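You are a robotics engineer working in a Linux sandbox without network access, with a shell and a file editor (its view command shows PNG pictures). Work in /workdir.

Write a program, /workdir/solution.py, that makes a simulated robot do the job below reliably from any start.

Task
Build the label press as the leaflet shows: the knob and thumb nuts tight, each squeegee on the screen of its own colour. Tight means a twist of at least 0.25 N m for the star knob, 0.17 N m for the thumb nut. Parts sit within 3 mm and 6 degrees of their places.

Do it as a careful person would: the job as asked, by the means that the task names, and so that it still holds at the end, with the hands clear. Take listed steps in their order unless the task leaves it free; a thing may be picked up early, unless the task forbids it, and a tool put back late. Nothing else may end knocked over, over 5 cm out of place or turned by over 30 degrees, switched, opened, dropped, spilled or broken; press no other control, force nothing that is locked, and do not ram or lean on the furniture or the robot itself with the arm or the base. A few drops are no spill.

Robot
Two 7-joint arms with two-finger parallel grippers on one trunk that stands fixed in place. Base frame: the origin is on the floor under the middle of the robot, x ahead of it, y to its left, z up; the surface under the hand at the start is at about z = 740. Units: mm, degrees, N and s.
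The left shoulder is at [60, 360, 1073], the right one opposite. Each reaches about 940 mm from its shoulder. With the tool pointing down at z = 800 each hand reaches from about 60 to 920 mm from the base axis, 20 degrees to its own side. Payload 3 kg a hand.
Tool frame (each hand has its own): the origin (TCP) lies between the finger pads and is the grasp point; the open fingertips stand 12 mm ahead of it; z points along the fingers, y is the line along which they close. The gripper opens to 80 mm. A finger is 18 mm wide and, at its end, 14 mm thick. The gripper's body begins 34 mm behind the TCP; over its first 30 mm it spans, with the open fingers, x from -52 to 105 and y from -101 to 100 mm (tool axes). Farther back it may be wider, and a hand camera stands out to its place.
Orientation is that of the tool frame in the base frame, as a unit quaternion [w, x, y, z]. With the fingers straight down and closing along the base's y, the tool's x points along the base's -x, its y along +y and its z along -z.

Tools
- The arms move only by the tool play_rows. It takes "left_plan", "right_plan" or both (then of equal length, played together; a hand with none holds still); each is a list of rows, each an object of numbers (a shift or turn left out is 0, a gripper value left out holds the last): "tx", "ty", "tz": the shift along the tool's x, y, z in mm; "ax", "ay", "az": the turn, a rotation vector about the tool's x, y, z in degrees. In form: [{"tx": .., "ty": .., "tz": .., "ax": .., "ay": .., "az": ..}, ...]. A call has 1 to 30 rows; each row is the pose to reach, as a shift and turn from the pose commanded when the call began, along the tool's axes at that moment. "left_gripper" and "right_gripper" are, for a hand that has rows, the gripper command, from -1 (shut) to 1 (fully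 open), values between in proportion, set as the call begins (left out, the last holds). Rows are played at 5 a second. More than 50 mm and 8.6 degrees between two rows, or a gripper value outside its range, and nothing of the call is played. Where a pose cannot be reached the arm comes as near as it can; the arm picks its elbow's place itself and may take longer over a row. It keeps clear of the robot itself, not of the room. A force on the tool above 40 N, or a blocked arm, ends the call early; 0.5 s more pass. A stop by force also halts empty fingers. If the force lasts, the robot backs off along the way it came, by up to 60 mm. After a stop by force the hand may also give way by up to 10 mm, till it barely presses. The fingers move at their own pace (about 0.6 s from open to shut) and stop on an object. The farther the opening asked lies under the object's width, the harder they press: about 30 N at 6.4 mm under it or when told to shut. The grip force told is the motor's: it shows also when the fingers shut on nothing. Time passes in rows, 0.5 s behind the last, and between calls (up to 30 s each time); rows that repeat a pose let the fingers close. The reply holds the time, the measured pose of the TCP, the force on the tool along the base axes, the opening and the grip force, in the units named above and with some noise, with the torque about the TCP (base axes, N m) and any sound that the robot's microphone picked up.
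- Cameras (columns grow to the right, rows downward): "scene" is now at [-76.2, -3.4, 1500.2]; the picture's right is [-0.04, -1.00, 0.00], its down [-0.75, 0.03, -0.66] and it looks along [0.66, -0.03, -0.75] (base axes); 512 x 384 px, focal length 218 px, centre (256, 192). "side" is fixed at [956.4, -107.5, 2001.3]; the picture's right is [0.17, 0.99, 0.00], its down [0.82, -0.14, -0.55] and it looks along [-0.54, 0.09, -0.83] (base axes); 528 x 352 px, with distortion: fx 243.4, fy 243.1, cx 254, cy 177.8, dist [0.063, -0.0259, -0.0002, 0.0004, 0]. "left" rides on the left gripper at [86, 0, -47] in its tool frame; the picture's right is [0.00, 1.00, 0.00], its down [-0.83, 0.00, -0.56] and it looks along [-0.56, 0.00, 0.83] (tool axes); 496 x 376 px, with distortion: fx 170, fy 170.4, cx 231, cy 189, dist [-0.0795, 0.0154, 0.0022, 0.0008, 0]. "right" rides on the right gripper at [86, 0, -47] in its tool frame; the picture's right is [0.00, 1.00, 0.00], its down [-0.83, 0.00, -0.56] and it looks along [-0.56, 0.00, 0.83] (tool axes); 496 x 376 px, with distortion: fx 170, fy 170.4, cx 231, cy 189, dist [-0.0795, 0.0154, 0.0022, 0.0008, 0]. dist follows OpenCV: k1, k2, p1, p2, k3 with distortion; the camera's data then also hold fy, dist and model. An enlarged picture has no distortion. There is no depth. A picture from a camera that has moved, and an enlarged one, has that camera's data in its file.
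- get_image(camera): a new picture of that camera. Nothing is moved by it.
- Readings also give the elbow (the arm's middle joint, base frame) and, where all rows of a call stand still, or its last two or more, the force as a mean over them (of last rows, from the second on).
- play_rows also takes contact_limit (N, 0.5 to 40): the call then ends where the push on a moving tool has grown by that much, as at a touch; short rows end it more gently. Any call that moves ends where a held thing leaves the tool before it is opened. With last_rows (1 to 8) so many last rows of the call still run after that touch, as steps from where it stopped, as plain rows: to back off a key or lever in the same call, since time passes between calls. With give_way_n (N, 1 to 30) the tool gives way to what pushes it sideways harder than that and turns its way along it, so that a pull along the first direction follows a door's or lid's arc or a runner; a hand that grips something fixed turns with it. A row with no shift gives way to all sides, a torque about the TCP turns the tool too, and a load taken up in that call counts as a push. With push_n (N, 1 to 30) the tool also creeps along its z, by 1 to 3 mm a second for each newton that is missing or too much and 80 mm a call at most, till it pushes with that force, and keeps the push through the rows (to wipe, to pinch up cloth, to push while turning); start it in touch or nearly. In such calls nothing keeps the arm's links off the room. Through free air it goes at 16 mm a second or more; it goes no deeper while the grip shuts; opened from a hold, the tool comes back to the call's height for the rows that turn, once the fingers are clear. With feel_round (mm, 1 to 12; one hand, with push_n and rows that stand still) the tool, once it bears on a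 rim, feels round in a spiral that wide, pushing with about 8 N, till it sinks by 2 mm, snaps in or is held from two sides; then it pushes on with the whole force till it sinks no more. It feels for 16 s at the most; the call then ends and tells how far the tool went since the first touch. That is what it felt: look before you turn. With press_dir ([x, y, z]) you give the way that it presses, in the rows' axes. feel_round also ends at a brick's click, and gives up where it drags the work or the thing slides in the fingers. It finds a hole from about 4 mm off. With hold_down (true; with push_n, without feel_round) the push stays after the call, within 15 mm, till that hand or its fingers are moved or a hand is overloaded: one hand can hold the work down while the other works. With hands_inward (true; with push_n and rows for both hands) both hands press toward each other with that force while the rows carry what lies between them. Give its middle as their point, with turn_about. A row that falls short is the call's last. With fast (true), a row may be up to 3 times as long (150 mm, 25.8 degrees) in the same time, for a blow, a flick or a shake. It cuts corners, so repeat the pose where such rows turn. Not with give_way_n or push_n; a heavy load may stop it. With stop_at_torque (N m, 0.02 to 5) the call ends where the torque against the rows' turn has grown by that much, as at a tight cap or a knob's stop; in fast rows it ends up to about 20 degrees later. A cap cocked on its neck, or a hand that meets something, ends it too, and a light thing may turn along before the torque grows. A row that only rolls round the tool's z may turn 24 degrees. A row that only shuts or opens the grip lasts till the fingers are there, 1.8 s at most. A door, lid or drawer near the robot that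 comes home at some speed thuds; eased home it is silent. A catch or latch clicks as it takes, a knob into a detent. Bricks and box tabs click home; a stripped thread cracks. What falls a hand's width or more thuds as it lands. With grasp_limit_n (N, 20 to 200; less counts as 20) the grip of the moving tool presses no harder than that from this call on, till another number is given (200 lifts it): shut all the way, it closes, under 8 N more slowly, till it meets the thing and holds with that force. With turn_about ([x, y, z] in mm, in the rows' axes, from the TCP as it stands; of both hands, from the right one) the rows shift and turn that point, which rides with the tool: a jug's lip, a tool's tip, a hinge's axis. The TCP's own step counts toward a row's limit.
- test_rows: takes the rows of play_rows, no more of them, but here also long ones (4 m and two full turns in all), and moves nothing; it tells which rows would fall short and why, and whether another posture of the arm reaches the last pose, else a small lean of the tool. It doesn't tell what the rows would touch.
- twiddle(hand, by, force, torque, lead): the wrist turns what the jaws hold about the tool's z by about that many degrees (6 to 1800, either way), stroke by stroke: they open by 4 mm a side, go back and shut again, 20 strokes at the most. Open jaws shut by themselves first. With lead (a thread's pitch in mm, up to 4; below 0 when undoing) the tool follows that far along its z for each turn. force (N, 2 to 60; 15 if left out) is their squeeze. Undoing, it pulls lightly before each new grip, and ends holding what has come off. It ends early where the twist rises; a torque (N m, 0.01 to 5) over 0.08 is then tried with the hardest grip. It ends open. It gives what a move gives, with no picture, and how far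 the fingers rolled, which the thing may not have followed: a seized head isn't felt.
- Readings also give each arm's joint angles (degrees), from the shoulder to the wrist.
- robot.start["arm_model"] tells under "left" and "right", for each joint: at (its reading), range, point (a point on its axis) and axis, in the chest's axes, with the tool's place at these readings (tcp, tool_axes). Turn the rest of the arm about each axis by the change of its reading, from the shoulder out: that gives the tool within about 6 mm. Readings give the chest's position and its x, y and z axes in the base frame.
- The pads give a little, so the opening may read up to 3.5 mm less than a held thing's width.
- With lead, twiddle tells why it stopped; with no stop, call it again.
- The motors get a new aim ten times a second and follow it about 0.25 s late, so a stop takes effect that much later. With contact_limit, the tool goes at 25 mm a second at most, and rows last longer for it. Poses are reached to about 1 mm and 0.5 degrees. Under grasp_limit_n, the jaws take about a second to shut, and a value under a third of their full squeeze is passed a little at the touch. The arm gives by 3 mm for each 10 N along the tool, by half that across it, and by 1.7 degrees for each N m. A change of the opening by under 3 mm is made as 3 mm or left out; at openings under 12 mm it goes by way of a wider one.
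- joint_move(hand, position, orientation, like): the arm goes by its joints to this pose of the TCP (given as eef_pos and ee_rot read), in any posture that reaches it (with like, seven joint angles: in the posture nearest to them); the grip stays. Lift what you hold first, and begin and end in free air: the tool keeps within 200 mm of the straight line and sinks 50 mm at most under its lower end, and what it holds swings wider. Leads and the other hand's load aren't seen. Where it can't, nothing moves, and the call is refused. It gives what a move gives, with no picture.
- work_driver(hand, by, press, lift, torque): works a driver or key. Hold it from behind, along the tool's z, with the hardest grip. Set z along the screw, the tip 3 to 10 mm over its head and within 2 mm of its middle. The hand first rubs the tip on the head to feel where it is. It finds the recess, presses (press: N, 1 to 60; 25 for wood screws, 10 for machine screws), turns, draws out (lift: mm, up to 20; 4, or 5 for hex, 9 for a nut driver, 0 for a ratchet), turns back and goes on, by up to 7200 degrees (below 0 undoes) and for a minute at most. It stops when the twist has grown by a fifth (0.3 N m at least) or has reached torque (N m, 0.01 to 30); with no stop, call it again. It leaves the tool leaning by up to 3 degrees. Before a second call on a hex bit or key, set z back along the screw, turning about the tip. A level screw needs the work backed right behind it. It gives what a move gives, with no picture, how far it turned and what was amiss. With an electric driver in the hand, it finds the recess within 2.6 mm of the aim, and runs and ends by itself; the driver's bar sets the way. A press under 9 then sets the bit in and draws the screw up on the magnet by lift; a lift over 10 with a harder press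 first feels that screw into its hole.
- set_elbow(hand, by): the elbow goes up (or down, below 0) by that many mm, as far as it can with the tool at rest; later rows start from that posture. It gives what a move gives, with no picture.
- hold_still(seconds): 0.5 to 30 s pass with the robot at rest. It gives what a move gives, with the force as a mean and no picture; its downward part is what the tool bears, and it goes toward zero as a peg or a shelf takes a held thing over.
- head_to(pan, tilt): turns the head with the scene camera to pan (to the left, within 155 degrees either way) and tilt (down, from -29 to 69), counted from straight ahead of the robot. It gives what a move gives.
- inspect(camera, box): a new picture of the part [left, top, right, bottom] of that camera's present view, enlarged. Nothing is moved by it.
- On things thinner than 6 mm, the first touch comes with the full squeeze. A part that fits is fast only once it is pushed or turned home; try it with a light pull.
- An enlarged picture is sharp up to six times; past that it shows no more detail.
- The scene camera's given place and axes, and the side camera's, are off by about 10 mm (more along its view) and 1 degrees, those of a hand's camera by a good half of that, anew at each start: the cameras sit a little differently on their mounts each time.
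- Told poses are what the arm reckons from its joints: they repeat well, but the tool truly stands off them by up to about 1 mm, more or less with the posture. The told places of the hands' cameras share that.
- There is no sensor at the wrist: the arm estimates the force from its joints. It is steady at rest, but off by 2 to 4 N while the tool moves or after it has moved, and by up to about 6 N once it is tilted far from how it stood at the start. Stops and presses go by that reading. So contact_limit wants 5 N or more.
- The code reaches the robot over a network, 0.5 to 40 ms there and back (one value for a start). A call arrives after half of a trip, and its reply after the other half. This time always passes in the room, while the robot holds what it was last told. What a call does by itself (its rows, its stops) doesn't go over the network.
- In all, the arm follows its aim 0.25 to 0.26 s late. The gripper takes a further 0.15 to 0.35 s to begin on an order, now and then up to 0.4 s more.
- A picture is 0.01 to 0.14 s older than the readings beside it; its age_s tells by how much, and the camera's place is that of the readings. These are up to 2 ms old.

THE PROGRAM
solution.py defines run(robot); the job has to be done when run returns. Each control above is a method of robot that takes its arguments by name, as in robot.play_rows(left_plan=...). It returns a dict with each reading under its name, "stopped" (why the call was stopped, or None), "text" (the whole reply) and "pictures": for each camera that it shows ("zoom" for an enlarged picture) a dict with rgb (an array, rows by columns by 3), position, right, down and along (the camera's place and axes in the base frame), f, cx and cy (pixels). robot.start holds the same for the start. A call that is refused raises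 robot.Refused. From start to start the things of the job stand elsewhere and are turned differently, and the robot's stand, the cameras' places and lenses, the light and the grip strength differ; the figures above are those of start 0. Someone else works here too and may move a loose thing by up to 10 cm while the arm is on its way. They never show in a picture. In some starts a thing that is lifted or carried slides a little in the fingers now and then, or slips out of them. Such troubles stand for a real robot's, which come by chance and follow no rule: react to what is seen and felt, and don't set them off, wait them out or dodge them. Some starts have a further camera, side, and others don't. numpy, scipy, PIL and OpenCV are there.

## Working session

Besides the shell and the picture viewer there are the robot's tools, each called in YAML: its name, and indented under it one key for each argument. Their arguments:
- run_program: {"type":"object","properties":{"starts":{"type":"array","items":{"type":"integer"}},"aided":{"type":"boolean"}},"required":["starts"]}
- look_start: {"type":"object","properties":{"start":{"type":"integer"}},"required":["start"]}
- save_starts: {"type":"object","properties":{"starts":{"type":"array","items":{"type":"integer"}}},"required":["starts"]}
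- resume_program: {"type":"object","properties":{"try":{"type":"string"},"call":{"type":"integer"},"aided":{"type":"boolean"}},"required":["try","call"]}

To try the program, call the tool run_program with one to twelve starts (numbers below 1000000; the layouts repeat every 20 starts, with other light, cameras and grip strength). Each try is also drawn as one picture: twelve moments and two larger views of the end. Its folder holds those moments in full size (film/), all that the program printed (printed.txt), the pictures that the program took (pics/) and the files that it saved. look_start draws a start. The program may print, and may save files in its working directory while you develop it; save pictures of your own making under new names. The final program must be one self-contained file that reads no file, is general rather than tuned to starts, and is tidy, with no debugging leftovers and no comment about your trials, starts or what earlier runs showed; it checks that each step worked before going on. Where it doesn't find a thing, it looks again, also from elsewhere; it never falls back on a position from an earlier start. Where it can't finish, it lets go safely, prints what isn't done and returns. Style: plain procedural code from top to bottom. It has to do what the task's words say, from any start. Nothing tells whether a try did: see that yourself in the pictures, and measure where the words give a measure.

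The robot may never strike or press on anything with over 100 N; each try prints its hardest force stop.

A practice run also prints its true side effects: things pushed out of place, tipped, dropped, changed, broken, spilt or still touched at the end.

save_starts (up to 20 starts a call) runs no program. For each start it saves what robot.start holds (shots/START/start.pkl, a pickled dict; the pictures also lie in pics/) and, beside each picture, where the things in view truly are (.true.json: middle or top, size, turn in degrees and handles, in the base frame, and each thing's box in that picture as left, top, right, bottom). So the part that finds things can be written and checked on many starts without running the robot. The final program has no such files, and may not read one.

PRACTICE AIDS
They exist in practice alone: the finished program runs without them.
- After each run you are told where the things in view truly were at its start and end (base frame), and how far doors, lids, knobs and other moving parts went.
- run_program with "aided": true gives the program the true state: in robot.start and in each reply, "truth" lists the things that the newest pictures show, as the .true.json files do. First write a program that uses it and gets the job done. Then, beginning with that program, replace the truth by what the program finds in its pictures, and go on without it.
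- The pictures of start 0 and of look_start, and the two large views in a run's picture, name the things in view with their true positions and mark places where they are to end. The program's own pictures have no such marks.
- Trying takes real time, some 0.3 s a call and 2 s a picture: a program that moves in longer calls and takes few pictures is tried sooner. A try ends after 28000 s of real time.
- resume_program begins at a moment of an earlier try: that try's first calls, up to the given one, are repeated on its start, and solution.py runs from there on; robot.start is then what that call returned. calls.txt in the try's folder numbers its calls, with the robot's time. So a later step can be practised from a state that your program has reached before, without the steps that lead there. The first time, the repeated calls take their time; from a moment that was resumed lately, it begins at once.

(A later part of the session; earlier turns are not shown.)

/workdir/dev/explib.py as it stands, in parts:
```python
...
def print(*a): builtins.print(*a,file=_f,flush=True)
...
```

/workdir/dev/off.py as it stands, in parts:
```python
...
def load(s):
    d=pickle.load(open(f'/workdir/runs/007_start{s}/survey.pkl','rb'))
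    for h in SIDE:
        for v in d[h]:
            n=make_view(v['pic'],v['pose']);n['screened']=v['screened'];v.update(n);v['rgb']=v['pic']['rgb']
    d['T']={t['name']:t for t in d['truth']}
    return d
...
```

```bash
cd /workdir; cat src/p70_find.py src/p75_plan.py
```

```text
# ---------------------------------------------------------------- finding parts by colour and outline

# Colours as log(red / green) and log(blue / green), each less that of the table's wood.
TINTS = {"wood": (0.0, 0.0), "grey": (-0.15, 0.22), "red": (0.95, 0.24), "yellow": (0.08, -0.75),
         "blue": (-0.45, 0.8), "orange": (0.46, -0.37), "green": (-0.45, 0.12), "violet": (0.0, 0.6)}
PAINT = {"base": "green", "platen": "light", "spacer": "black", "ring": "yellow", "collar": "light", "hub": "grey",
         "pin": "orange", "knob": "grey", "nut": "yellow", "leaflet": "light"}
OUTLINE_LEVEL = {"base": 9, "platen": 42, "spacer": 29, "ring": 9, "collar": 7, "hub": 7, "pin": 44, "knob": 19,
                 "nut": 15, "screen": 13, "squeegee": 36}
CELL = 1.5


def hand_mask(view):
    """Which pixels show the hand or what it holds."""
    height, width = view["image"].shape[:2]
    pixels = np.mgrid[2:width:4, 2:height:4].T
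    eye = view["pose"][:3, 3]
    points = apply(view["pose"], 400 * rays_of(view, pixels.reshape(-1, 2)))
    hidden = sum(blocked(solids, apply(inv(place), points), apply(inv(place), eye), margin + 1)
                 for solids, place, margin in view["screened"])
    return cv2.resize(hidden.reshape(pixels.shape[:2]).astype(np.float32), (width, height)) > 0


def paint_map(view, name):
    """How much each pixel looks like this part's colour, from 0 to 1; NaN on the hand."""
    paint = PAINT.get(kind_of(name), name.split()[0])
    if paint not in view:
        logs = np.log(view["image"] + 8) - state["wood"][view["hand"]]
        nearness = {tint: 1 / np.square(1e-3 + np.square(logs[..., ::2] - logs[..., 1:2] - centre).sum(2))
                    for tint, centre in TINTS.items()}
        shade = {"black": 0.3 - 1.5 * logs.mean(2), "light": 1.0 + 1.5 * logs.mean(2)}.get(paint, 1.0)
        share = nearness.get(paint, nearness["grey"]) / sum(nearness.values())
        view[paint] = np.where(hand_mask(view), np.nan, share * np.clip(shade, 0, 1)).astype(np.float32)
    return view[paint]


def level_grid(centre, reach, z):
    steps = CELL * np.arange(-int(reach / CELL), int(reach / CELL) + 1)
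    x, y = np.meshgrid(centre[0] + steps, centre[1] + steps)
    return np.c_[x.ravel(), y.ravel(), np.full(x.size, z)], x.shape


def paint_at(views, name, points, shape):
    """How well the views agree that these points have the part's colour."""
    values = []
    for view in views:
        pixels = pixels_of(view, points).reshape(shape + (2,))
        values.append(np.where(inside(view, pixels, 1), sample(paint_map(view, name), pixels), np.nan))
    values = np.ma.masked_invalid(values)
    return (values.mean(0) * (0.4 + 0.6 * np.sqrt(values.min(0)))).filled(0.0)


def outline_kernel(kind, pose, level):
    """Weights that sum the colour inside the part's cross-section, less that in a band round it."""
    points, shape = level_grid((0, 0), RADIUS[kind] + 8, level)
    points = apply(inv(pose), points)
    solid = distance_to(SOLIDS[kind], points) < 0
    for _, centre, radius, _ in (s for s in SOLIDS[kind] if s[0] == "hole" and s[3] < points[0, 2] + 3):
        solid &= norm(points[:, :2] - centre, axis=1) > radius
    solid = solid.reshape(shape).astype(np.float32)
    band = cv2.dilate(solid, cv2.getStructuringElement(cv2.MORPH_ELLIPSE, (7, 7))) - solid
    return solid / solid.sum() - band / band.sum()


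def others_than(*names, margin=0.5):
    return [(SOLIDS[kind_of(name)], pose, margin) for name, pose in state["pose"].items() if name not in names]


def outline_matches(views, name, centre, reach, floor):
    """The few poses on this floor at which the part's colour and outline fit best, with their scores."""
    kind, level = kind_of(name), OUTLINE_LEVEL[kind_of(name)]
    points, shape = level_grid(centre, reach + RADIUS[kind], floor + level)
    paint = paint_at(views, name, points, shape).astype(np.float32)
    for solids, pose, _ in others_than(name):
        near = norm(points[:, :2] - pose[:2, 3], axis=1) < 150
        paint.ravel()[np.flatnonzero(near)[distance_to(solids, apply(inv(pose), points[near])) < 2]] = 0
    yaws = np.arange(0, PERIOD.get(kind, 1), min(15.0, 250 / RADIUS[kind]))
    scores = np.array([cv2.filter2D(paint, -1, outline_kernel(kind, flat(0, 0, 0, yaw), level),
                                    borderType=cv2.BORDER_CONSTANT).ravel() for yaw in yaws])
    matches = []
    for _ in range(5):
        turn, cell = np.unravel_index(scores.argmax(), scores.shape)
        matches.append((scores[turn, cell], flat(*points[cell, :2], floor, yaws[turn])))
        alike = np.abs(wrap(yaws - yaws[turn])) < (60 if PERIOD.get(kind) == 360 else 360)
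        scores[np.ix_(alike, norm(points - points[cell], axis=1) < RADIUS[kind])] = -1
    return [(score, pose) for score, pose in matches if score > max(0.3, 0.75 * matches[0][0])]


def locate(views, name, centre, reach):
    """Searches the views for the part, up to reach from this centre. Notes its pose and tells if it was found."""
    kind, best = kind_of(name), 0.35
    floor = TABLE_Z if kind == "base" else BOARD_Z + {"pin": 2, "squeegee": 1}.get(kind, 0)
    for score, pose in outline_matches(views, name, centre, reach, floor):
        pose, support = refine(views, shown_solids(name), pose, (4, 4, 0.3, 0.01, 0.01, 5), others_than(name), reach=4.0)
        if score ** 0.5 * support > best:
            best, state["pose"][name] = score ** 0.5 * support, pose
    return best > 0.35


def search(hand, name, centre):
    """Looks for the part round this place, then farther off, each time from two sides."""
    for offset in ((0, 0), (-130, 0), (0, 150), (0, -150), (110, 0)):
        spot, views = np.r_[centre[:2] + offset, BOARD_Z], []
        for yaw in (0, -70 * SIDE[hand]):
            pose = viewpoint(hand, spot, 290, yaw)
            if free_to_turn(hand, pose):
                travel(hand, pose)
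                views.append(photograph(hand, ring_round(spot, 180)))
        if views and locate(views, name, spot, 170):
            return
    raise Trouble(f"the {name} was not found")


def locate_leaflet(views):
    """Finds the foot of the standing leaflet, the longest straight edge of white, so that the hands keep off it."""
    points, shape = level_grid((800, 0), 480, TABLE_Z + 2)
    white = cv2.erode(paint_at(views, "leaflet", points, shape).astype(np.float32), np.ones((3, 9))) > 0.3
    fronts = points[np.flatnonzero(white & ~np.roll(white, 1, axis=1))] - (4 * CELL, 0, 0)
    fronts, best = fronts[fronts[:, 0] > 700], []
    for yaw in np.arange(-30, 30, 0.5):
        local = fronts @ turn_z(yaw)
        counts, ends = np.histogram(local[:, 0], np.arange(500, 1200, 2.0))
        line = local[np.abs(local[:, 0] - ends[counts.argmax()] - 1) < 4]
        if len(line) > max(len(best), 100):
            best, middle = line, np.percentile(line, (1, 99), axis=0).mean(0)
            state["pose"]["leaflet"] = flat(*(turn_z(yaw) @ middle)[:2], TABLE_Z, yaw)


# ---------------------------------------------------------------- choosing grips

@functools.lru_cache
def hand_points(opening):
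    """Points all over the front of the hand, with its camera."""
    pieces = []
    for _, low, high, _ in [s for s in hand_solids(opening) if s[0] == "box"] + [box(55, 110, -18, 18, -75, -44)]:
        low = np.maximum(low, (-200, -200, -75))
        axes = [np.linspace(a, b, int((b - a) / step) + 2) for a, b, step in zip(low, high, (4, 4, 10))]
        pieces.append(np.stack(np.meshgrid(*axes), -1).reshape(-1, 3))
    return np.vstack(pieces)


def awkwardness(hand, tool, opening, things):
    """Grows as the hand comes near these things or the end of its reach; endless if the pose can't be used."""
    if not within_reach(hand, tool):
        return np.inf
    points, gaps = apply(tool, hand_points(opening)), [99.0]
    for name, pose in things.items():
        kind, local = kind_of(name), apply(inv(pose), points)
        near = (norm(local[:, :2], axis=1) < RADIUS[kind] + 15) & (local[:, 2] < HEIGHT[kind] + 15)
        if near.any():
            gaps.append(distance_to(SOLIDS[kind], local[near]).min())
    if min(gaps) < 0.3:
        return np.inf
    strain = (twist_of(hand, tool) / 190) ** 4 + np.exp((stretch_of(hand, tool) - 720) / 25)
    return np.exp(-np.array(gaps) / 4).sum() + strain


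def free_to_turn(hand, tool):
    """Whether the hand reaches this pose and can turn round there without touching the leaflet."""
    leaflet = state["pose"].get("leaflet", flat(1e4, 0, 0))
    return within_reach(hand, tool) and distance_to(SOLIDS["leaflet"], apply(inv(leaflet) @ tool, [(0, 0, -45)])) > 108


def like_turns(kind):
    """The turns about z that leave the part as it was."""
    return [flat(0, 0, 0, yaw) for yaw in range(0, 360, PERIOD.get(kind, 30))]


def seat_of(name):
    return state["pose"][PLAN[name][1]] @ PLAN[name][2]


def jaws_for(width):
    return min(80.0, width + 10.0)


def best_turn(hand, name, grip, width):
    """Of the like ways to seat the part, the one that suits the hand best: its awkwardness and turn."""
    options = []
    for turn in like_turns(kind_of(name)):
        seat = seat_of(name) @ turn @ flat(0, 0, SLIDE.get(name, 0))
        options.append((awkwardness(hand, seat @ grip, jaws_for(width), {**state["pose"], name: seat}), turn))
    return min(options, key=lambda option: option[0])


def choose_grip(hand, name):
    """The tool's pose on the part, and the width there, that suit both taking it and fitting it."""
    options = []
    for point, width, yaws in GRIPS[kind_of(name)]:
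        fitting = {}
        for yaw in yaws:
            grip, like = pointing_down(point, yaw), yaw % PERIOD.get(kind_of(name), 1)
            if like not in fitting:
                fitting[like] = best_turn(hand, name, grip, width)[0] if name in PLAN else 0.0
            taking = awkwardness(hand, state["pose"][name] @ grip, jaws_for(width), state["pose"])
            options.append((taking + fitting[like] + abs(point[0]) / 20, grip, width))
    cost, grip, width = min(options, key=lambda option: option[0])
    if cost == np.inf:
        raise Trouble(f"there is no room to grip the {name}")
    return grip, width
```

```bash
cd /workdir; cat src/p80_handle.py src/p90_run.py; cat dev/mk.sh dev/quick.py; cat dev/wrap*.py
```

```text
# ---------------------------------------------------------------- measuring, taking and fitting

def outline_of(name, pose, border=6.0):
    """Points round the posed part that a picture of it should take in."""
    points = edges_of(SOLIDS[kind_of(name)], np.array([1.0, 1.0, 1e4]), 12.0)[0]
    points = np.vstack([points, points * (1, 1, 0)])
    return apply(pose, points + border * unit(points - points.mean(0)))


def look_down(hand, target, tool, points):
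    """A picture from above the target, with the hand turned as it will be at this tool pose."""
    yaw = yaw_of(tool @ pointing_down((0, 0, 0)))
    for slant in (6, 15, 25, 35, 45):
        pose = viewpoint(hand, target, (TRAVEL_Z + 47 - target[2]) / np.cos(np.radians(slant)), yaw, slant)
        pose[2, 3] = TRAVEL_Z
        if free_to_turn(hand, pose):
            break
    travel(hand, pose)
    return photograph(hand, points)


def set_pose(name, pose):
    """Notes a new pose; the base and the hub take the rest of the press with them."""
    change = pose @ inv(state["pose"][name])
    together = state["fitted"] if name in ("base", "hub") and name in state["fitted"] else [name]
    for part in together:
        state["pose"][part] = change @ state["pose"][part]


def measure(views, name, reach=3.0):
    """Measures the part where it is thought to be, and tells if it is there."""
    others = others_than(name, state["held"])
    spread = (reach, reach, 0.3 if len(views) == 1 else 1.0, 0.05, 0.05, reach)
    pose, support = refine(views, shown_solids(name), state["pose"][name], spread, others, reach=reach)
    if support > 0.45:
        set_pose(name, pose)
    return support > 0.45


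def held_pose(view, name, guess, spread, reach=2.0):
    """The part's pose in the hand as this view shows it, and the share of its edges met."""
    bare = dict(view, screened=view["screened"][:1])
    pose, support = refine([bare], shown_solids(name), view["tool"] @ guess, spread, others_than(name),
                           view["tool"], reach)
    return inv(view["tool"]) @ pose, support


def lower(hand, depth, limit=8.0, step=1.5):
    """Goes straight down, slowly, until that far or until it touches."""
    start = tool_of(hand)
    count = int(np.clip(depth / step, 2, 27))
    poses = [shifted(start, -depth * min(1, k / count) * UP) for k in range(1, count + 3)]
    return play(hand, poses, contact_limit=limit)["stopped"]


def grip_part(hand, name):
    """Closes the jaws on the part, after checking from two sides where it is."""
    for _ in range(5):
        grip, width = choose_grip(hand, name)
        set_jaws(hand, jaws_for(width))
        pose = state["pose"][name]
        above = look_down(hand, apply(pose, grip[:3, 3] * (1, 1, 0.5)), pose @ grip, outline_of(name, pose, 12))
        if measure([above], name):
            hover = (HEIGHT[kind_of(name)] - grip[2, 3] + 22 if name != "base" else 30) * UP
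            travel(hand, shifted(state["pose"][name] @ grip, hover))
            close = photograph(hand, outline_of(name, state["pose"][name]))
            if measure([close], name, 2.0) and measure([above, close], name, 1.5):
                move_exactly(hand, shifted(state["pose"][name] @ grip, hover))
                if not lower(hand, tool_of(hand)[2, 3] - (state["pose"][name] @ grip)[2, 3], step=3.0):
                    settle()
                    guess = inv(tool_of(hand)) @ state["pose"][name]
                    if abs(set_jaws(hand, 0) - width + 1) < 4:
                        return guess, width
                    set_jaws(hand, jaws_for(width))
        rise(hand)
        search(hand, name, state["pose"][name][:3, 3])
    raise Trouble(f"the {name} could not be gripped")


LOOSE_IN_HAND = (4, 1, 4, 0.3, 6, 2)


def holding(hand):
    return reading(hand, "gripper_width") > state["width"] - 5


def take(hand, name):
    guess, width = grip_part(hand, name)
    view = photograph(hand, outline_of(name, tool_of(hand) @ guess))
    state["in hand"] = held_pose(view, name, guess, (0.3, 2, 0.3, 0.1, 0.1, 3))[0]
    state["as seen"] = held_pose(view, name, state["in hand"], LOOSE_IN_HAND)[0]
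    state.update(held=name, width=width)
    del state["pose"][name]
    stopped = move(hand, shifted(tool_of(hand), 30 * UP), 8.0)
    if stopped or not holding(hand):
        raise Trouble(f"the {name} did not come up")
    rise(hand)


def let_go(hand):
    set_jaws(hand, jaws_for(state["width"]))
    state["held"] = None
    move(hand, shifted(tool_of(hand), 25 * UP), 6.0)


def follow_slide(view, name):
    """Notes how the held part has slid in the fingers since it was last seen."""
    seen, support = held_pose(view, name, state["as seen"], LOOSE_IN_HAND)
    slide = seen @ inv(state["as seen"])
    note("slide", name, slide, support)
    sight = unit(seen[:3, 3] - state["mount"][view["hand"]][:3, 3])
    shift = seen[:3, 3] - state["as seen"][:3, 3]
    if support > 0.45 and norm(np.cross(shift, sight)) > 0.6:
        state["in hand"], state["as seen"] = slide @ state["in hand"], seen


def line_up(hand, name):
    """Brings the held part just over its seat. Returns the tool's pose with the part seated."""
    kind, carrier = kind_of(name), PLAN[name][1]
    turn = best_turn(hand, name, inv(state["in hand"]), state["width"])[1]

    def seated():
        return seat_of(name) @ turn @ inv(state["in hand"])

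    entry = apply(seat_of(name), (0, 46 * (kind == "screen"), 0.7 * ENTRY[kind]))
    above = look_down(hand, entry, seated(), ring_round(entry, 70))
    if not holding(hand):
        raise Trouble(f"the {name} slipped")
    if not measure([above], carrier):
        raise Trouble(f"the {carrier} is not where it was")
    hover = (ENTRY[kind] + 8) * UP
    travel(hand, shifted(seated(), hover))
    close = photograph(hand, np.vstack([outline_of(name, tool_of(hand) @ state["in hand"]), ring_round(entry, 25)]))
    measure([above, close], carrier, 1.5)
    follow_slide(close, name)
    move_exactly(hand, shifted(seated(), hover))
    return seated()


def insert(hand, name):
    goal = line_up(hand, name)
    floor = goal[2, 3] + SLIDE.get(name, -1.5)
    stopped = lower(hand, tool_of(hand)[2, 3] - floor)
    settle()
    note("insert", name, bool(stopped), (tool_of(hand) - goal)[:3, 3], reading(hand, "wrist_force"))
    if tool_of(hand)[2, 3] - goal[2, 3] > max(SLIDE.get(name, 0) + 3, ENTRY[kind_of(name)] - 2.5):
        raise Trouble(f"the {name} did not go in")
    return goal


def deepen(hand, level):
    """Takes the open jaws down round the knob or nut again."""
    if tool_of(hand)[2, 3] > level + 2:
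        lower(hand, tool_of(hand)[2, 3] - level)


def tighten(hand, name, level):
    """Screws the part down till the twist is reached, then gives it a last, harder stroke."""
    kind = kind_of(name)
    for _ in range(7):
        reply = act("twiddle", hand=hand, by=1440, force=15, torque=TORQUE[kind], lead=PITCH[kind])
        note("twiddle", reply["text"].split("head pan")[1].splitlines()[1:], tool_of(hand)[:3, 3] - (0, 0, level), reading(hand, "torque"))
        if reply["stopped"]:
            break
    deepen(hand, level)
    reply = act("twiddle", hand=hand, by=45, force=60, torque=1.4 * TORQUE[kind], lead=PITCH[kind])
    note("snug", reply["text"].split("head pan")[1].splitlines()[1:], tool_of(hand)[:3, 3] - (0, 0, level), reading(hand, "torque"))


def is_seated(hand, name):
    rise(hand)
    view = photograph(hand, outline_of(name, seat_of(name), 10))
    pose, support = refine([view], shown_solids(name), seat_of(name), (0.7, 0.7, 3, 2, 2, 3), others_than(name), reach=3.0)
    note("check", name, inv(seat_of(name)) @ pose, support)
    return True


def fit(name):
    hand = PLAN[name][0]
    for _ in range(4):
        try:
            if not state["held"]:
                take(hand, name)
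            goal = insert(hand, name)
            if kind_of(name) in TORQUE:
                tighten(hand, name, goal[2, 3] - 2)
            let_go(hand)
            state["pose"][name] = seat_of(name)
            if is_seated(hand, name):
                state["fitted"].append(name)
                return
        except Trouble as trouble:
            note("TROUBLE", name, trouble, tool_of(hand), reading(hand, "gripper_width"))
            if state["held"] and not holding(hand):
                state["held"], spot = None, tool_of(hand)[:3, 3]
                act("hold_still", seconds=2.0)
                rise(hand)
                set_jaws(hand, 80)
                search(hand, name, spot)
            rise(hand)
    raise Trouble(f"the {name} could not be fitted")


# ---------------------------------------------------------------- the job

def find_parts(hand):
    views = calibrate(hand)
    names = [name for name in PLAN if PLAN[name][0] == hand]
    for name in sorted(names, key=lambda name: -RADIUS[kind_of(name)]):
        if not locate(views, name, tray_middle(hand), 220):
            search(hand, name, tray_middle(hand))
    park(hand)
    return views


def draw_base_near():
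    """Slides the base by its peg to where both hands reach all round the press."""
    search("right", "base", np.array([620.0, 0.0]))
    goal = flat(585, -15, TABLE_Z, -90) @ flat(0, -POST[1], 0)
    for _ in range(2):
        miss = inv(goal) @ state["pose"]["base"]
        if norm(apply(miss, (*POST, 0))[:2] - POST) < 12 and abs(yaw_of(miss)) < 6:
            break
        guess, state["width"] = grip_part("right", "base")
        target = goal @ inv(guess)
        target[2, 3] = tool_of("right")[2, 3]
        note("drag", move("right", target, 5.0), reading("right", "wrist_force"), reading("right", "gripper_width"))
        let_go("right")
        search("right", "base", goal[:3, 3])


def prepare():
    park("left")
    locate_leaflet(find_parts("right") + find_parts("left"))
    draw_base_near()


def build():
    for name, (hand, _, _) in PLAN.items():
        if name not in state["fitted"]:
            other = "left" if hand == "right" else "right"
            if tool_of(other)[2, 3] < 1000:
                park(other)
            fit(name)


def run(robot):
    state.update(robot=robot, readings=robot.start, settled=True, mount={}, wide={}, wood={}, pose={},
                 fitted=["base"], held=None)
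    state["start tool"] = {hand: tool_of(hand) for hand in SIDE}
    try:
        prepare()
        build()
    except Trouble as trouble:
        print("Not done:", trouble)
#!/bin/bash
# usage: mk.sh [stop_at] [resume_state] [extra file]
cd /workdir
cat src/p*.py dev/wrap.py > solution.py
echo "STOP_AT = '$1'" >> solution.py
echo "RESUME = '$2'" >> solution.py
[ -n "$3" ] && cat $3 >> solution.py
python3 -m py_compile solution.py && echo built
_tighten = tighten
def tighten(hand, name, level):
    if name == "knob": return _tighten(hand, name, level)
    act("twiddle", hand=hand, by=200, force=15, lead=1.0)
_fit2 = fit
def fit(name):
    try:
        _fit2(name)
    except Trouble as t:
        note("GAVE UP", name, t); print("gave up", name)
        if state["held"] or name in ("spacer", "ring", "hub") or "screen" in name: raise


# ======================= development wrapper =======================
import pickle as _pk, time as _tm, traceback as _tb, os as _os
np.set_printoptions(suppress=True, linewidth=200, precision=2)
_log = open("log.txt", "w", buffering=1)
_D = {"calls": 0, "pics": 0, "truth": {}}
def _fmt(a):
    if isinstance(a, np.ndarray) and a.shape == (4, 4):
        return "<" + " ".join(f"{v:.2f}" for v in a[:3, 3]) + " | " + " ".join(f"{v:.2f}" for v in Rotation.from_matrix(a[:3, :3]).as_rotvec(degrees=True)) + ">"
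    if isinstance(a, (float, np.floating)): return f"{a:.2f}"
    if isinstance(a, (list, tuple)) and len(a) and isinstance(a[0], float): return str(np.round(a, 2))
    return str(a)
def note(*a):
    print(f"[{_D['calls']}|{state['readings'].get('clock', 0):.0f}]", *map(_fmt, a), file=_log)
_act = act
def act(name, **k):
    try:
        r = _act(name, **k)
    except Exception as e:
        note("REFUSED", name, e); raise
    _D["calls"] += 1
    if r.get("stopped"): note("  stopped", name, r["stopped"][:110])
    if "heard" in r["text"].lower() or "sound" in r["text"].lower():
        note("  SOUND", [l for l in r["text"].splitlines() if "heard" in l.lower() or "sound" in l.lower()])
    if r.get("truth"): _D["truth"] = r["truth"]
    if "zoom" in r.get("pictures", {}): _D["rgb"] = r["pictures"]["zoom"]["rgb"]
    return r
_photograph = photograph
_os.makedirs("v", exist_ok=True)
def photograph(hand, points):
    v = _photograph(hand, points)
    _D["pics"] += 1; v["id"] = _D["pics"]; v["rgb"] = _D["rgb"]; v["truth"] = _D["truth"]
    n = state.get("held") or _D.get("part")
    if n and _D["truth"]:
        c = [t for t in _D["truth"] if all(w in t["name"] for w in (["nut"] if "nut" in n else n.split()))]
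        if c:
            t = min(c, key=lambda t: norm(np.array(t["centre"]) - v["tool"][:3, 3]))
            note("   true", v["id"], t["name"], t["centre"], t["yaw"], "tilt", t["tilt"], "in tool", apply(inv(v["tool"]), t["centre"]), "held" if state.get("held") else "")
    _pk.dump(dict({k: x for k, x in v.items() if k not in ("image", "rgb")}, png=cv2.imencode(".png", v["rgb"])[1], state={k: x for k, x in state.items() if k not in ("robot", "readings", "wide")}), open(f"v/{v['id']}.pkl", "wb"))
    return v
_refine = refine
_fits = open("fits.pkl", "wb")
def refine(views, solids, pose, spread, others=(), axes=None, reach=2.0):
    p, s = _refine(views, solids, pose, spread, others, axes, reach)
    kind = next((k for k, x in SOLIDS.items() if x[-1] is solids[-1]), "?")
    ax = pose if axes is None else axes
    note("   fit", kind, [v["id"] for v in views], f"sup {s:.2f}", "d", inv(ax) @ p @ inv(pose) @ ax, "at", p[:3, 3], round(yaw_of(p), 1))
    _pk.dump(dict(kind=kind, ids=[v["id"] for v in views], start=pose, pose=p, support=s, spread=spread, axes=axes, reach=reach, solids=solids, others=others, screened=[v["screened"] for v in views], poses=[v["pose"] for v in views]), _fits); _fits.flush()
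    return p, s
def _save(tag):
    note("== state", tag)
    _pk.dump({k: x for k, x in state.items() if k not in ("robot", "readings")}, open(f"state_{_D['calls']}.pkl", "wb"))
_fit = fit
def fit(name):
    _save(name)
    if name == STOP_AT: raise Trouble("dev stop")
    _D["part"] = name
    return _fit(name)
_prepare = prepare
def prepare():
    if RESUME:
        state.update(_pk.load(open(RESUME, "rb"))); _D["calls"] = int(RESUME.split("_")[-1][:-4]); state["settled"] = False
    else:
        _prepare()
_run = run
def run(robot):
    t = _tm.process_time()
    try:
        _run(robot)
    except Exception:
        note(_tb.format_exc()); print(_tb.format_exc()[-600:])
    note("end; cpu", _tm.process_time() - t, "pics", _D["pics"])
```

```bash
cd /workdir; ls runs; du -sh runs; df -h . | tail -1; cat dev/show.py dev/multi.py dev/pf.py dev/g5.py; sed -n 1,60p runs/018_start3/log.txt | cut -c1-200
```

```text
002_start0
003_start8
004_start0
005_start0
006_start0
007_start0
007_start10
007_start13
007_start16
007_start2
007_start5
007_start7
007_start8
008_start0
009_start0
010_start0
011_start0
012_start0
013_start0
014_start0
015_start0
016_start0
017_start0
018_start1
018_start11
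018_start12
018_start14
018_start15
018_start17
018_start18
018_start19
018_start3
018_start4
018_start6
018_start9
2.3G	runs
/dev/vda        252G  3.7G   78G   5% /
exec(open('/workdir/dev/off.py').read())
def fits_of(run):
    f=open(f'{run}/fits.pkl','rb');F=[]
    while True:
        try: F.append(pickle.load(f))
        except EOFError: return F
def view_of(run,i):
    v=pickle.load(open(f'{run}/v/{i}.pkl','rb'))
    if 'png' in v: v['rgb']=cv2.imdecode(v['png'],1)
    v['image']=cv2.GaussianBlur(v['rgb'].astype(np.float32),(0,0),0.9);return v
def rundir(a): return sorted(glob.glob(f'/workdir/runs/{a}' if '_' in a else f'/workdir/runs/{a}_*'))[0]
if __name__=='__main__':
    run=rundir(sys.argv[1]);F=fits_of(run);ims=[];k=float(sys.argv[2]);cols=int(sys.argv[3])
    for a in sys.argv[4:]:
        i=int(a.rstrip('r'));v=view_of(run,i)
        im=cv2.resize(v['rgb'],None,fx=k,fy=k,interpolation=cv2.INTER_CUBIC)
        last={f['kind']:f for f in F if i in f['ids']}
        for f,c in zip(last.values() if a[-1]!='r' else [],[(255,0,255),(0,255,0),(0,255,255),(255,255,0)]*5):
            j=f['ids'].index(i);w=dict(v,screened=f['screened'][j],pose=f['poses'][j])
            draw(w,f['solids'],f['pose'],max(0.7,7/scale_of(w,f['pose'][:3,3])),f['others'],k,im,c)
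        cv2.putText(im,str(i),(5,20),0,0.6,(255,255,0),2);ims.append(im)
    sheet(ims,cols)
# usage: multi.py scale cols run:id[r] ...
_n=__name__;__name__='x';exec(open('/workdir/dev/show.py').read());__name__=_n
k=float(sys.argv[1]);cols=int(sys.argv[2]);ims=[]
for a in sys.argv[3:]:
    r,a=a.split(':');run=rundir(r);F=fits_of(run);i=int(a.rstrip('r'));v=view_of(run,i)
    im=cv2.resize(v['rgb'],None,fx=k,fy=k,interpolation=cv2.INTER_AREA if k<1 else cv2.INTER_CUBIC)
    last={f['kind']:f for f in F if i in f['ids']}
    for f,c in zip(last.values() if a[-1]!='r' else [],[(255,0,255),(0,255,0),(0,255,255),(255,255,0)]*5):
        j=f['ids'].index(i);w=dict(v,screened=f['screened'][j],pose=f['poses'][j])
        draw(w,f['solids'],f['pose'],max(0.7,7/scale_of(w,f['pose'][:3,3])),f['others'],k,im,c)
    cv2.putText(im,r.split('start')[-1]+':'+str(i),(5,20),0,0.6,(255,255,0),2);ims.append(im)
sheet(ims,cols)
_n=__name__;__name__='x';exec(open('/workdir/dev/show.py').read());__name__=_n
from types import SimpleNamespace as NS
def pfit(groups,make,par,fixed=(),reaches=(2,1.5,1,0.7,0.5,0.4,0.4),step=1.0,sig=0.3,posefree=(0,1,2,5),rsig=0.05,psig=3.):
    """groups: list of (views, pose, others)"""
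    names=[k for k in par if k not in fixed];par=dict(par)
    views=[(g,v) for g,G in enumerate(groups) for v in G[0]]
    D=np.zeros((len(views),6));G=np.zeros((len(groups),6));m=len(names);n=m+6*len(groups)+6*len(views)
    def PP(g,a,d): pose=groups[g][1];return frame(pose[:3,3]+a[:3]+d[:3],turn_by(a[3:]+d[3:])@pose[:3,:3])
    for reach in reaches:
        rows=[];rhs=[];W=[]
        for i,(g,v) in enumerate(views):
            X=PP(g,G[g],D[i]);eye=apply(inv(X),v['pose'][:3,3]);S=make(par)
            P,T=edges_of(S,eye,step);Wd=apply(X,P);uv=pixels_of(v,Wd)
            k=~blocked(S,P,eye,-0.15)&inside(v,uv)
            for sh,pl,mg in v['screened']+list(groups[g][2]): k&=~blocked(sh,apply(inv(pl),Wd),apply(inv(pl),v['pose'][:3,3]),mg)
            if k.sum()<3: continue
            N=normals_of(v,Wd,T@X[:3,:3].T)[k];sc=v['focal'][0]/norm(eye-P[k].mean(0))
            o,w=edge_offsets(v,uv[k],N,max(reach*sc,1.5))
            J=np.zeros((k.sum(),n))
            for j,nm in enumerate(names):
                for e in(1e-3,-1e-3):
                    P2,_=edges_of(make({**par,nm:par[nm]+e}),eye,step)
                    if len(P2)==len(P): J[:,j]=((pixels_of(v,apply(X,P2))-uv)[k]*N).sum(1)/e;break
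            for j in range(6):
                c=((pixels_of(v,apply(PP(g,G[g]+np.eye(6)[j]*1e-3,D[i]),P))-uv)[k]*N).sum(1)/1e-3
                J[:,m+6*len(groups)+6*i+j]=c
                if j in posefree:J[:,m+6*g+j]=c
            rows.append(J/sc);rhs.append(o/sc);W.append(w)
        A=np.vstack(rows);b=np.concatenate(rhs);w0=np.concatenate(W);x=np.zeros(n)
        pr=np.r_[np.full(m,1/psig),np.full(6*len(groups),1/10.),np.tile([1/sig]*3+[1/rsig]*3,len(views))]
        cur=np.r_[np.zeros(m+6*len(groups)),D.ravel()]
        for it in range(5):
            w=w0/(1+((b-A@x)/(reach*0.4))**2)/0.7**2
            H=A.T@(A*w[:,None])+np.diag(pr**2);x=np.linalg.solve(H,A.T@(b*w)-pr**2*cur)
        for j,nm in enumerate(names): par[nm]+=x[j]
        G+=x[m:m+6*len(groups)].reshape(-1,6);D+=x[m+6*len(groups):].reshape(-1,6)
    sd=np.sqrt(np.diag(inv(H)))
    print(' '.join(f'{k}={par[k]:.2f}({s:.2f})' for k,s in zip(names,sd)))
    for g in range(len(groups)):
        X=PP(g,G[g],np.zeros(6));print('  pose',X[:3,3].round(2),round(yaw_of(X),2))
    print('  viewdev',D.std(0).round(2),'mad',np.median(np.abs(b-A@x)).round(3))
    return par,[(v,PP(g,G[g],d),groups[g][2]) for (g,v),d in zip(views,D)]
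def pdraw(out,S,idx,k=1.05):
    return [draw(out[i][0],S,out[i][1],max(0.5,7/scale_of(out[i][0],out[i][1][:3,3])),out[i][2],k,col=(255,0,255)) for i in idx]
exec(open('pf.py').read())
def groups(kind,runs,mk,par,yaws):
    G=[]
    for r in runs:
        run=rundir(r);F=fits_of(run)
        c=[f for f in F if f['kind']==kind and len(f['ids'])==2 and f['pose'][2,3]<760][:2]
        for f in c:
            ids=f['ids']+[f['ids'][1]+1]
            vs=[view_of(run,i) for i in ids]
            P=f['pose'].copy();P[2,3]=749
            best=max((refine(vs[:2],mk(par),P@flat(0,0,0,y),(1,1,0.3,.01,.01,4),reach=1.5) for y in yaws),key=lambda x:x[1])
            G.append((vs,best[0],[]))
    return G
R=['018_start1','018_start3','018_start9','018_start11','018_start17','018_start18']
mk=lambda p:[rod(0,0,p['rc'],p['zb'],p['z0']),lobed(p['R'],p['d'],16,p['z0'],p['z1']),hole(0,0,p['rh'],p['zh'])]
par=dict(rc=9.,zb=0.,z0=4.,R=12.2,d=0.7,z1=15.8,rh=3.3,zh=16.)
G=groups('nut',R,mk,par,(0,6,11,17))
par,out=pfit(G,mk,par,fixed=('zb',),reaches=(1.5,1,0.7,0.5,0.4,0.3),step=0.5,posefree=(0,1,5))
ims=pdraw(out,mk(par),[0,1,2],1.0)
mk=lambda p:[rod(0,0,p['rc'],p['zb'],p['z0']),lobed(p['R'],p['d'],6,p['z0'],p['z1']),hole(0,0,p['rh'],p['zh'])]
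par=dict(rc=14.,zb=0.,z0=4.,R=19.5,d=2.9,z1=19.7,rh=4.3,zh=20.)
G=groups('knob',R+['018_start14','018_start15','018_start19'],mk,par,(0,))
par,out=pfit(G,mk,par,fixed=('zb',),reaches=(2,1.5,1,0.7,0.5,0.4),step=0.6,posefree=(0,1,5))
sheet(ims+pdraw(out,mk(par),[0,1,2],1.0),3)
[2|4]   posture right [  8.   6.  -3. 118.   0.  56.   5.] 3
[5|8]   posture right [  2.   8.   1. 126.  -0.  46. -82.] 1
[8|13]   posture right [  -2.    7.    7.  126.   -1.   47. -160.] 7
[11|18]   posture right [  9.  14.  -1. 119. -14.  57. -43.] 4
[14|23]   posture right [ 15.   7.  -8. 129.   1.  43.  62.] 7
[17|27]   posture right [ 16. -10. -12. 155. -16.  13.  18.] 10
[19|28]    fit hub [1, 2, 3, 4, 5, 6] sup 0.79 d <-0.09 -0.48 -0.65 | 0.00 0.00 0.59> at [ 687.98 -275.61  748.35] 88.40
[19|28]    fit platen [1, 2, 3, 4, 5, 6] sup 0.91 d <-0.74 -1.10 -0.19 | -0.00 -0.00 0.59> at [ 730.56 -421.79  748.81] 88.10
[19|28]    fit knob [1, 2, 3, 4, 5, 6] sup 0.85 d <0.18 0.46 -0.13 | 0.00 0.00 -2.05> at [ 552.68 -351.54  748.87] -2.00
[19|28]    fit ring [1, 2, 3, 4, 5, 6] sup 0.93 d <0.62 0.81 -0.25 | -0.00 -0.00 0.01> at [ 562.12 -207.19  748.75] 0.00
[19|28]    fit collar [1, 2, 3, 4, 5, 6] sup 0.91 d <0.06 0.03 -0.21 | -0.00 -0.00 0.01> at [ 560.06 -276.97  748.79] 0.00
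[19|28]    fit spacer [1, 2, 3, 4, 5, 6] sup 0.93 d <1.02 -0.59 -0.25 | 0.00 -0.00 0.01> at [ 640.52 -429.09  748.75] 0.00
[19|28]    fit nut [1, 2, 3, 4, 5, 6] sup 0.80 d <-1.14 -0.03 -0.26 | -0.00 -0.00 0.00> at [ 483.86 -419.53  748.74] 0.00
[19|28]    fit nut [1, 2, 3, 4, 5, 6] sup 0.80 d <0.12 0.06 -0.10 | -0.00 -0.00 0.01> at [ 488.12 -279.94  748.9 ] 0.00
[19|28]    fit nut [1, 2, 3, 4, 5, 6] sup 0.87 d <-0.87 -0.39 -0.24 | 0.00 -0.00 0.00> at [ 490.13 -209.89  748.76] 0.00
[19|28]    fit nut [1, 2, 3, 4, 5, 6] sup 0.80 d <-1.14 -0.03 -0.26 | -0.00 -0.00 0.00> at [ 483.86 -419.53  748.74] 0.00
[19|28]    fit nut [1, 2, 3, 4, 5, 6] sup 0.80 d <0.12 0.06 -0.10 | -0.00 -0.00 0.01> at [ 488.12 -279.94  748.9 ] 0.00
[19|28]    fit nut [1, 2, 3, 4, 5, 6] sup 0.80 d <0.12 0.06 -0.10 | -0.00 -0.00 0.01> at [ 488.12 -279.94  748.9 ] 0.00
[19|28]    fit nut [1, 2, 3, 4, 5, 6] sup 0.86 d <-0.56 0.88 -0.22 | -0.00 -0.00 0.01> at [ 485.94 -349.62  748.78] 0.00
[19|28]    fit nut [1, 2, 3, 4, 5, 6] sup 0.86 d <-0.56 0.88 -0.22 | -0.00 -0.00 0.01> at [ 485.94 -349.62  748.78] 0.00
[19|28]    fit pin [1, 2, 3, 4, 5, 6] sup 0.84 d <-0.67 0.18 -0.16 | 0.00 0.00 0.00> at [ 560.83 -426.82  750.84] 0.00
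[20|38]   swing right [ 15. -30. -21. 153. -12.  56.   4.]
[22|42]   posture left [  9.   6.  -4. 118.   0.  56.   5.] 4
[25|46]   posture left [  3.   8.   0. 126.   0.  46. -82.] 0
[28|50]   posture left [  -1.    7.    6.  126.   -1.   47. -159.] 6
[31|56]   posture left [ 10.  14.  -1. 118. -13.  58. -43.] 5
[34|61]   posture left [ 16.   8.  -8. 129.   2.  43.  62.] 8
[37|64]   posture left [ 17. -10. -13. 155. -17.  13.  19.] 11
[39|66]    fit screen [7, 8, 9, 10, 11, 12] sup 0.75 d <-0.07 0.63 -0.39 | 0.00 0.00 -0.39> at [722.63 332.57 748.61] -89.80
[39|66]    fit screen [7, 8, 9, 10, 11, 12] sup 0.59 d <-0.13 -0.27 -0.36 | 0.00 -0.00 -0.97> at [666.77 332.37 748.64] 90.20
[39|66]    fit screen [7, 8, 9, 10, 11, 12] sup 0.43 d <0.04 -0.77 -0.02 | 0.00 0.00 0.70> at [693.47 304.77 748.98] -179.90
[39|66]    fit screen [7, 8, 9, 10, 11, 12] sup 0.41 d <-1.64 0.10 -0.11 | 0.00 -0.00 1.28> at [693.36 361.13 748.89] 0.10
[39|66]    fit screen [7, 8, 9, 10, 11, 12] sup 0.79 d <0.99 -0.14 -0.31 | -0.00 0.00 -0.43> at [556.87 450.01 748.69] -89.80
[39|66]    fit screen [7, 8, 9, 10, 11, 12] sup 0.54 d <0.48 -0.76 -0.13 | 0.00 0.00 -1.24> at [500.75 450.   748.87] 89.90
[39|66]    fit screen [7, 8, 9, 10, 11, 12] sup 0.47 d <-0.76 0.61 0.09 | 0.00 0.00 1.16> at [527.76 477.12 749.09] -0.00
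[39|66]    fit screen [7, 8, 9, 10, 11, 12] sup 0.48 d <-0.70 -0.09 0.10 | -0.00 0.00 0.49> at [527.7  421.09 749.1 ] 179.90
[39|66]    fit screen [7, 8, 9, 10, 11, 12] sup 0.47 d <-2.41 -0.54 0.36 | -0.00 -0.00 0.26> at [692.92 421.52 749.36] 179.70
[39|66]    fit screen [7, 8, 9, 10, 11, 12] sup 0.48 d <2.67 -0.44 0.48 | 0.00 0.00 -0.42> at [693.17 477.56 749.48] -0.40
[39|66]    fit screen [7, 8, 9, 10, 11, 12] sup 0.69 d <-0.79 2.02 -0.42 | 0.00 0.00 -0.31> at [722.51 450.31 748.58] -89.70
[39|66]    fit screen [7, 8, 9, 10, 11, 12] sup 0.58 d <0.63 -1.60 -0.37 | 0.00 0.00 -0.97> at [666.58 450.16 748.63] 90.20
[39|66]    fit screen [7, 8, 9, 10, 11, 12] sup 0.37 d <-0.81 -0.45 0.07 | 0.00 0.00 1.46> at [527.68 360.57 749.07] 0.30
[39|66]    fit screen [7, 8, 9, 10, 11, 12] sup 0.77 d <0.36 0.18 -0.33 | 0.00 0.00 -0.52> at [557.19 332.15 748.67] -89.90
[39|66]    fit screen [7, 8, 9, 10, 11, 12] sup 0.41 d <-0.71 0.37 0.25 | -0.00 -0.00 0.60> at [527.71 303.62 749.25] -180.00
[39|66]    fit screen [7, 8, 9, 10, 11, 12] sup 0.52 d <-0.41 0.34 -0.18 | 0.00 -0.00 -1.10> at [501.17 332.09 748.82] 90.10
[39|66]    fit squeegee [7, 8, 9, 10, 11, 12] sup 0.90 d <1.69 -1.05 0.02 | -0.00 0.00 0.17> at [759.69 236.95 750.02] 0.20
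[39|66]    fit squeegee [7, 8, 9, 10, 11, 12] sup 0.86 d <0.69 0.17 -0.06 | -0.00 -0.00 1.52> at [520.31 236.35 749.94] -179.90
[39|66]    fit squeegee [7, 8, 9, 10, 11, 12] sup 0.94 d <1.53 0.17 0.03 | -0.00 0.00 0.18> at [680.03 236.67 750.03] 0.20
[39|66]    fit squeegee [7, 8, 9, 10, 11, 12] sup 0.86 d <-0.31 -0.01 0.04 | 0.00 -0.00 0.25> at [600.19 236.49 750.04] 0.20
[40|93]   swing left [ 17. -31. -23. 153. -14.  56.   4.]
[42|98]   posture right [ 17.  28.  19.  94. -10.  60.  39.] 16
[45|102]   posture right [  8.  29.  30.  96. -16.  60. -27.] 25
[47|103]    fit base [13, 14] sup 0.58 d <-0.76 0.85 0.00 | 0.00 -0.00 0.68> at [604.25   8.14 740.  ] 97.50
[47|103]    fit base [13, 14] sup 0.85 d <0.76 -0.89 -0.10 | -0.00 0.00 -0.70> at [604.23   8.12 739.9 ] -82.50
[49|114]   posture right [ 11.  30.  34. 110. -22.  47. -41.] 32
[51|116]    fit base [15] sup 0.95 d <-0.75 0.29 -0.13 | 0.01 0.02 -0.01> at [604.42   8.9  739.77] -82.50
[53|118]   posture right [  8.  37.  29. 116. -30.  34. -40.] 29
[55|119]    fit base [16] sup 0.92 d <-0.29 0.33 -0.46 | 0.01 0.02 -0.04> at [604.71   9.23 739.31] -82.60
[55|119]    fit base [15, 16] sup 0.94 d <0.28 -0.29 0.22 | 0.01 0.02 0.04> at [604.46   8.92 739.52] -82.50
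[61|130] drag None [9.9 0.3 2.1] 16.90
[65|137]   posture right [ 12.  15.  25. 114.  -8.  53.  41.] 24
```

```bash
cd /workdir; python3 - <<'E'
import pickle,numpy as np
np.set_printoptions(suppress=True,precision=2,linewidth=200)
s=pickle.load(open('shots/0/start.pkl','rb'))
for h in ('left','right'):
    m=s['arm_model'][h]
    for k,v in m.items(): print(h,k,np.array(v).tolist())
print(s.keys())
E
grep -h -E "SOUND|stopped" runs/018_start*/log.txt | sed 's/^\[[0-9|]*\] *//' | sed 's/[0-9.]\+/N/g' | sort | uniq -c | sort -rn | head -20
```

```text
left at [6.02, -10.87, 5.51, 131.32, 1.2, 59.5, 10.79]
left range [[-164.0, 164.0], [-99.0, 99.0], [-164.0, 164.0], [6.0, 174.0], [-164.0, 164.0], [-33.0, 179.0], [-209.0, 119.0]]
left point [[60.0, 360.0, 0.0], [60.0, 360.0, 0.0], [0.8, 366.2, 310.3], [80.1, 349.9, 325.8], [445.9, 278.3, 202.0], [445.9, 278.3, 202.0], [532.4, 261.7, 95.0]]
left axis [[0.0, 0.0, -1.0], [0.1048, 0.9945, 0.0], [0.1875, -0.0198, -0.9821], [0.1981, 0.98, 0.0181], [-0.8463, 0.1617, 0.5075], [0.1877, 0.9822, 0.0001], [-0.0001, -0.0001, 1.0]]
left slides [False, False, False, False, False, False, False]
left tcp [532.4, 261.8, -5.0]
left tool_axes [[-1.0, 0.0004, -0.0001], [0.0004, 1.0, 0.0001], [0.0001, 0.0001, -1.0]]
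right at [2.04, -0.77, 1.39, 123.86, -0.1, 57.06, 3.46]
right range [[-164.0, 164.0], [-99.0, 99.0], [-164.0, 164.0], [6.0, 174.0], [-164.0, 164.0], [-33.0, 179.0], [-209.0, 119.0]]
right point [[60.0, -360.0, 0.0], [60.0, -360.0, 0.0], [55.7, -360.2, 316.0], [138.1, -355.2, 317.1], [504.2, -333.4, 176.6], [504.2, -333.4, 176.6], [591.8, -328.2, 69.4]]
right axis [[0.0, 0.0, 1.0], [-0.0355, 0.9994, 0.0], [-0.0135, -0.0005, 0.9999], [-0.0597, 0.9982, -0.0003], [0.8364, 0.0499, -0.5459], [-0.0607, 0.9982, -0.0018], [-0.0023, -0.002, -1.0]]
right slides [False, False, False, False, False, False, False]
right tcp [591.6, -328.4, -30.6]
right tool_axes [[-1.0, -0.0003, 0.0023], [-0.0003, 1.0, -0.002], [-0.0023, -0.002, -1.0]]
dict_keys(['stopped', 'text', 'clock', 'left_eef_pos', 'left_ee_rot', 'left_wrist_force', 'left_torque', 'left_gripper_width', 'left_finger_force', 'left_joint angles', 'left_elbow', 'right_eef_pos', 'right_ee_rot', 'right_wrist_force', 'right_torque', 'right_gripper_width', 'right_finger_force', 'right_joint angles', 'right_elbow', 'chest position', 'chest axes', 'head pan, tilt', 'pictures', 'arm_model'])
     57 stopped play_rows stopped in row N (right hand): the force on the tool changed by as much as was asked; the commanded pose now 
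     34 stopped play_rows stopped in row N (right hand): the force on the tool changed by as much as was asked; the commanded pose now l
     21 stopped twiddle the twist at the wrist rose to the torque asked for
     15 stopped play_rows stopped in row N (left hand): the force on the tool changed by as much as was asked; the commanded pose now l
     10 stopped twiddle the grip shut on nothing
      8 stopped play_rows stopped in row N (right hand): the held thing left the tool; the commanded pose is now the measured one
      2 stopped play_rows stopped in row N (left hand): the held thing left the tool; the commanded pose is now the measured one
      1 twiddle ['fingers rolled: N', 'strokes: N', 'stopped: the twist at the wrist rose to the torque asked for'] [N -N   N] [ N -N -N]
      1 twiddle ['fingers rolled: N', 'strokes: N', 'stopped: the twist at the wrist rose to the torque asked for'] [N  -N    N] [-N -N  N]
      1 twiddle ['fingers rolled: N', 'strokes: N', 'stopped: the twist at the wrist rose to the torque asked for'] [N  -N    N] [-N  N  N]
      1 twiddle ['fingers rolled: N', 'strokes: N', 'stopped: the twist at the wrist rose to the torque asked for'] [N  -N    N] [ N -N  N]
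      1 twiddle ['fingers rolled: N', 'strokes: N', 'stopped: the twist at the wrist rose to the torque asked for'] [N  -N    N] [ N -N   N]
      1 twiddle ['fingers rolled: N', 'strokes: N', 'stopped: the twist at the wrist rose to the torque asked for'] [N   N    N] [-N -N  N]
      1 twiddle ['fingers rolled: N', 'strokes: N', 'stopped: the twist at the wrist rose to the torque asked for'] [N   N    N] [-N  N   N]
      1 twiddle ['fingers rolled: N', 'strokes: N', 'stopped: the twist at the wrist rose to the torque asked for'] [N   N    N] [ N   -N -N ]
      1 twiddle ['fingers rolled: N', 'strokes: N', 'stopped: the twist at the wrist rose to the torque asked for'] [N   -N    N] [-N -N -N]
      1 twiddle ['fingers rolled: N', 'strokes: N', 'stopped: the twist at the wrist rose to the torque asked for'] [N   -N    N] [ N  N -N]
      1 twiddle ['fingers rolled: N', 'strokes: N', 'stopped: the twist at the wrist rose to the torque asked for'] [N    N    N] [-N -N  N]
      1 snug ['fingers rolled: N', 'strokes: N', 'stopped: the twist at the wrist rose to the torque asked for'] [N  -N  -N] [N N N]
      1 snug ['fingers rolled: N', 'strokes: N', 'stopped: the twist at the wrist rose to the torque asked for'] [N  -N    N] [N  N N]
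```

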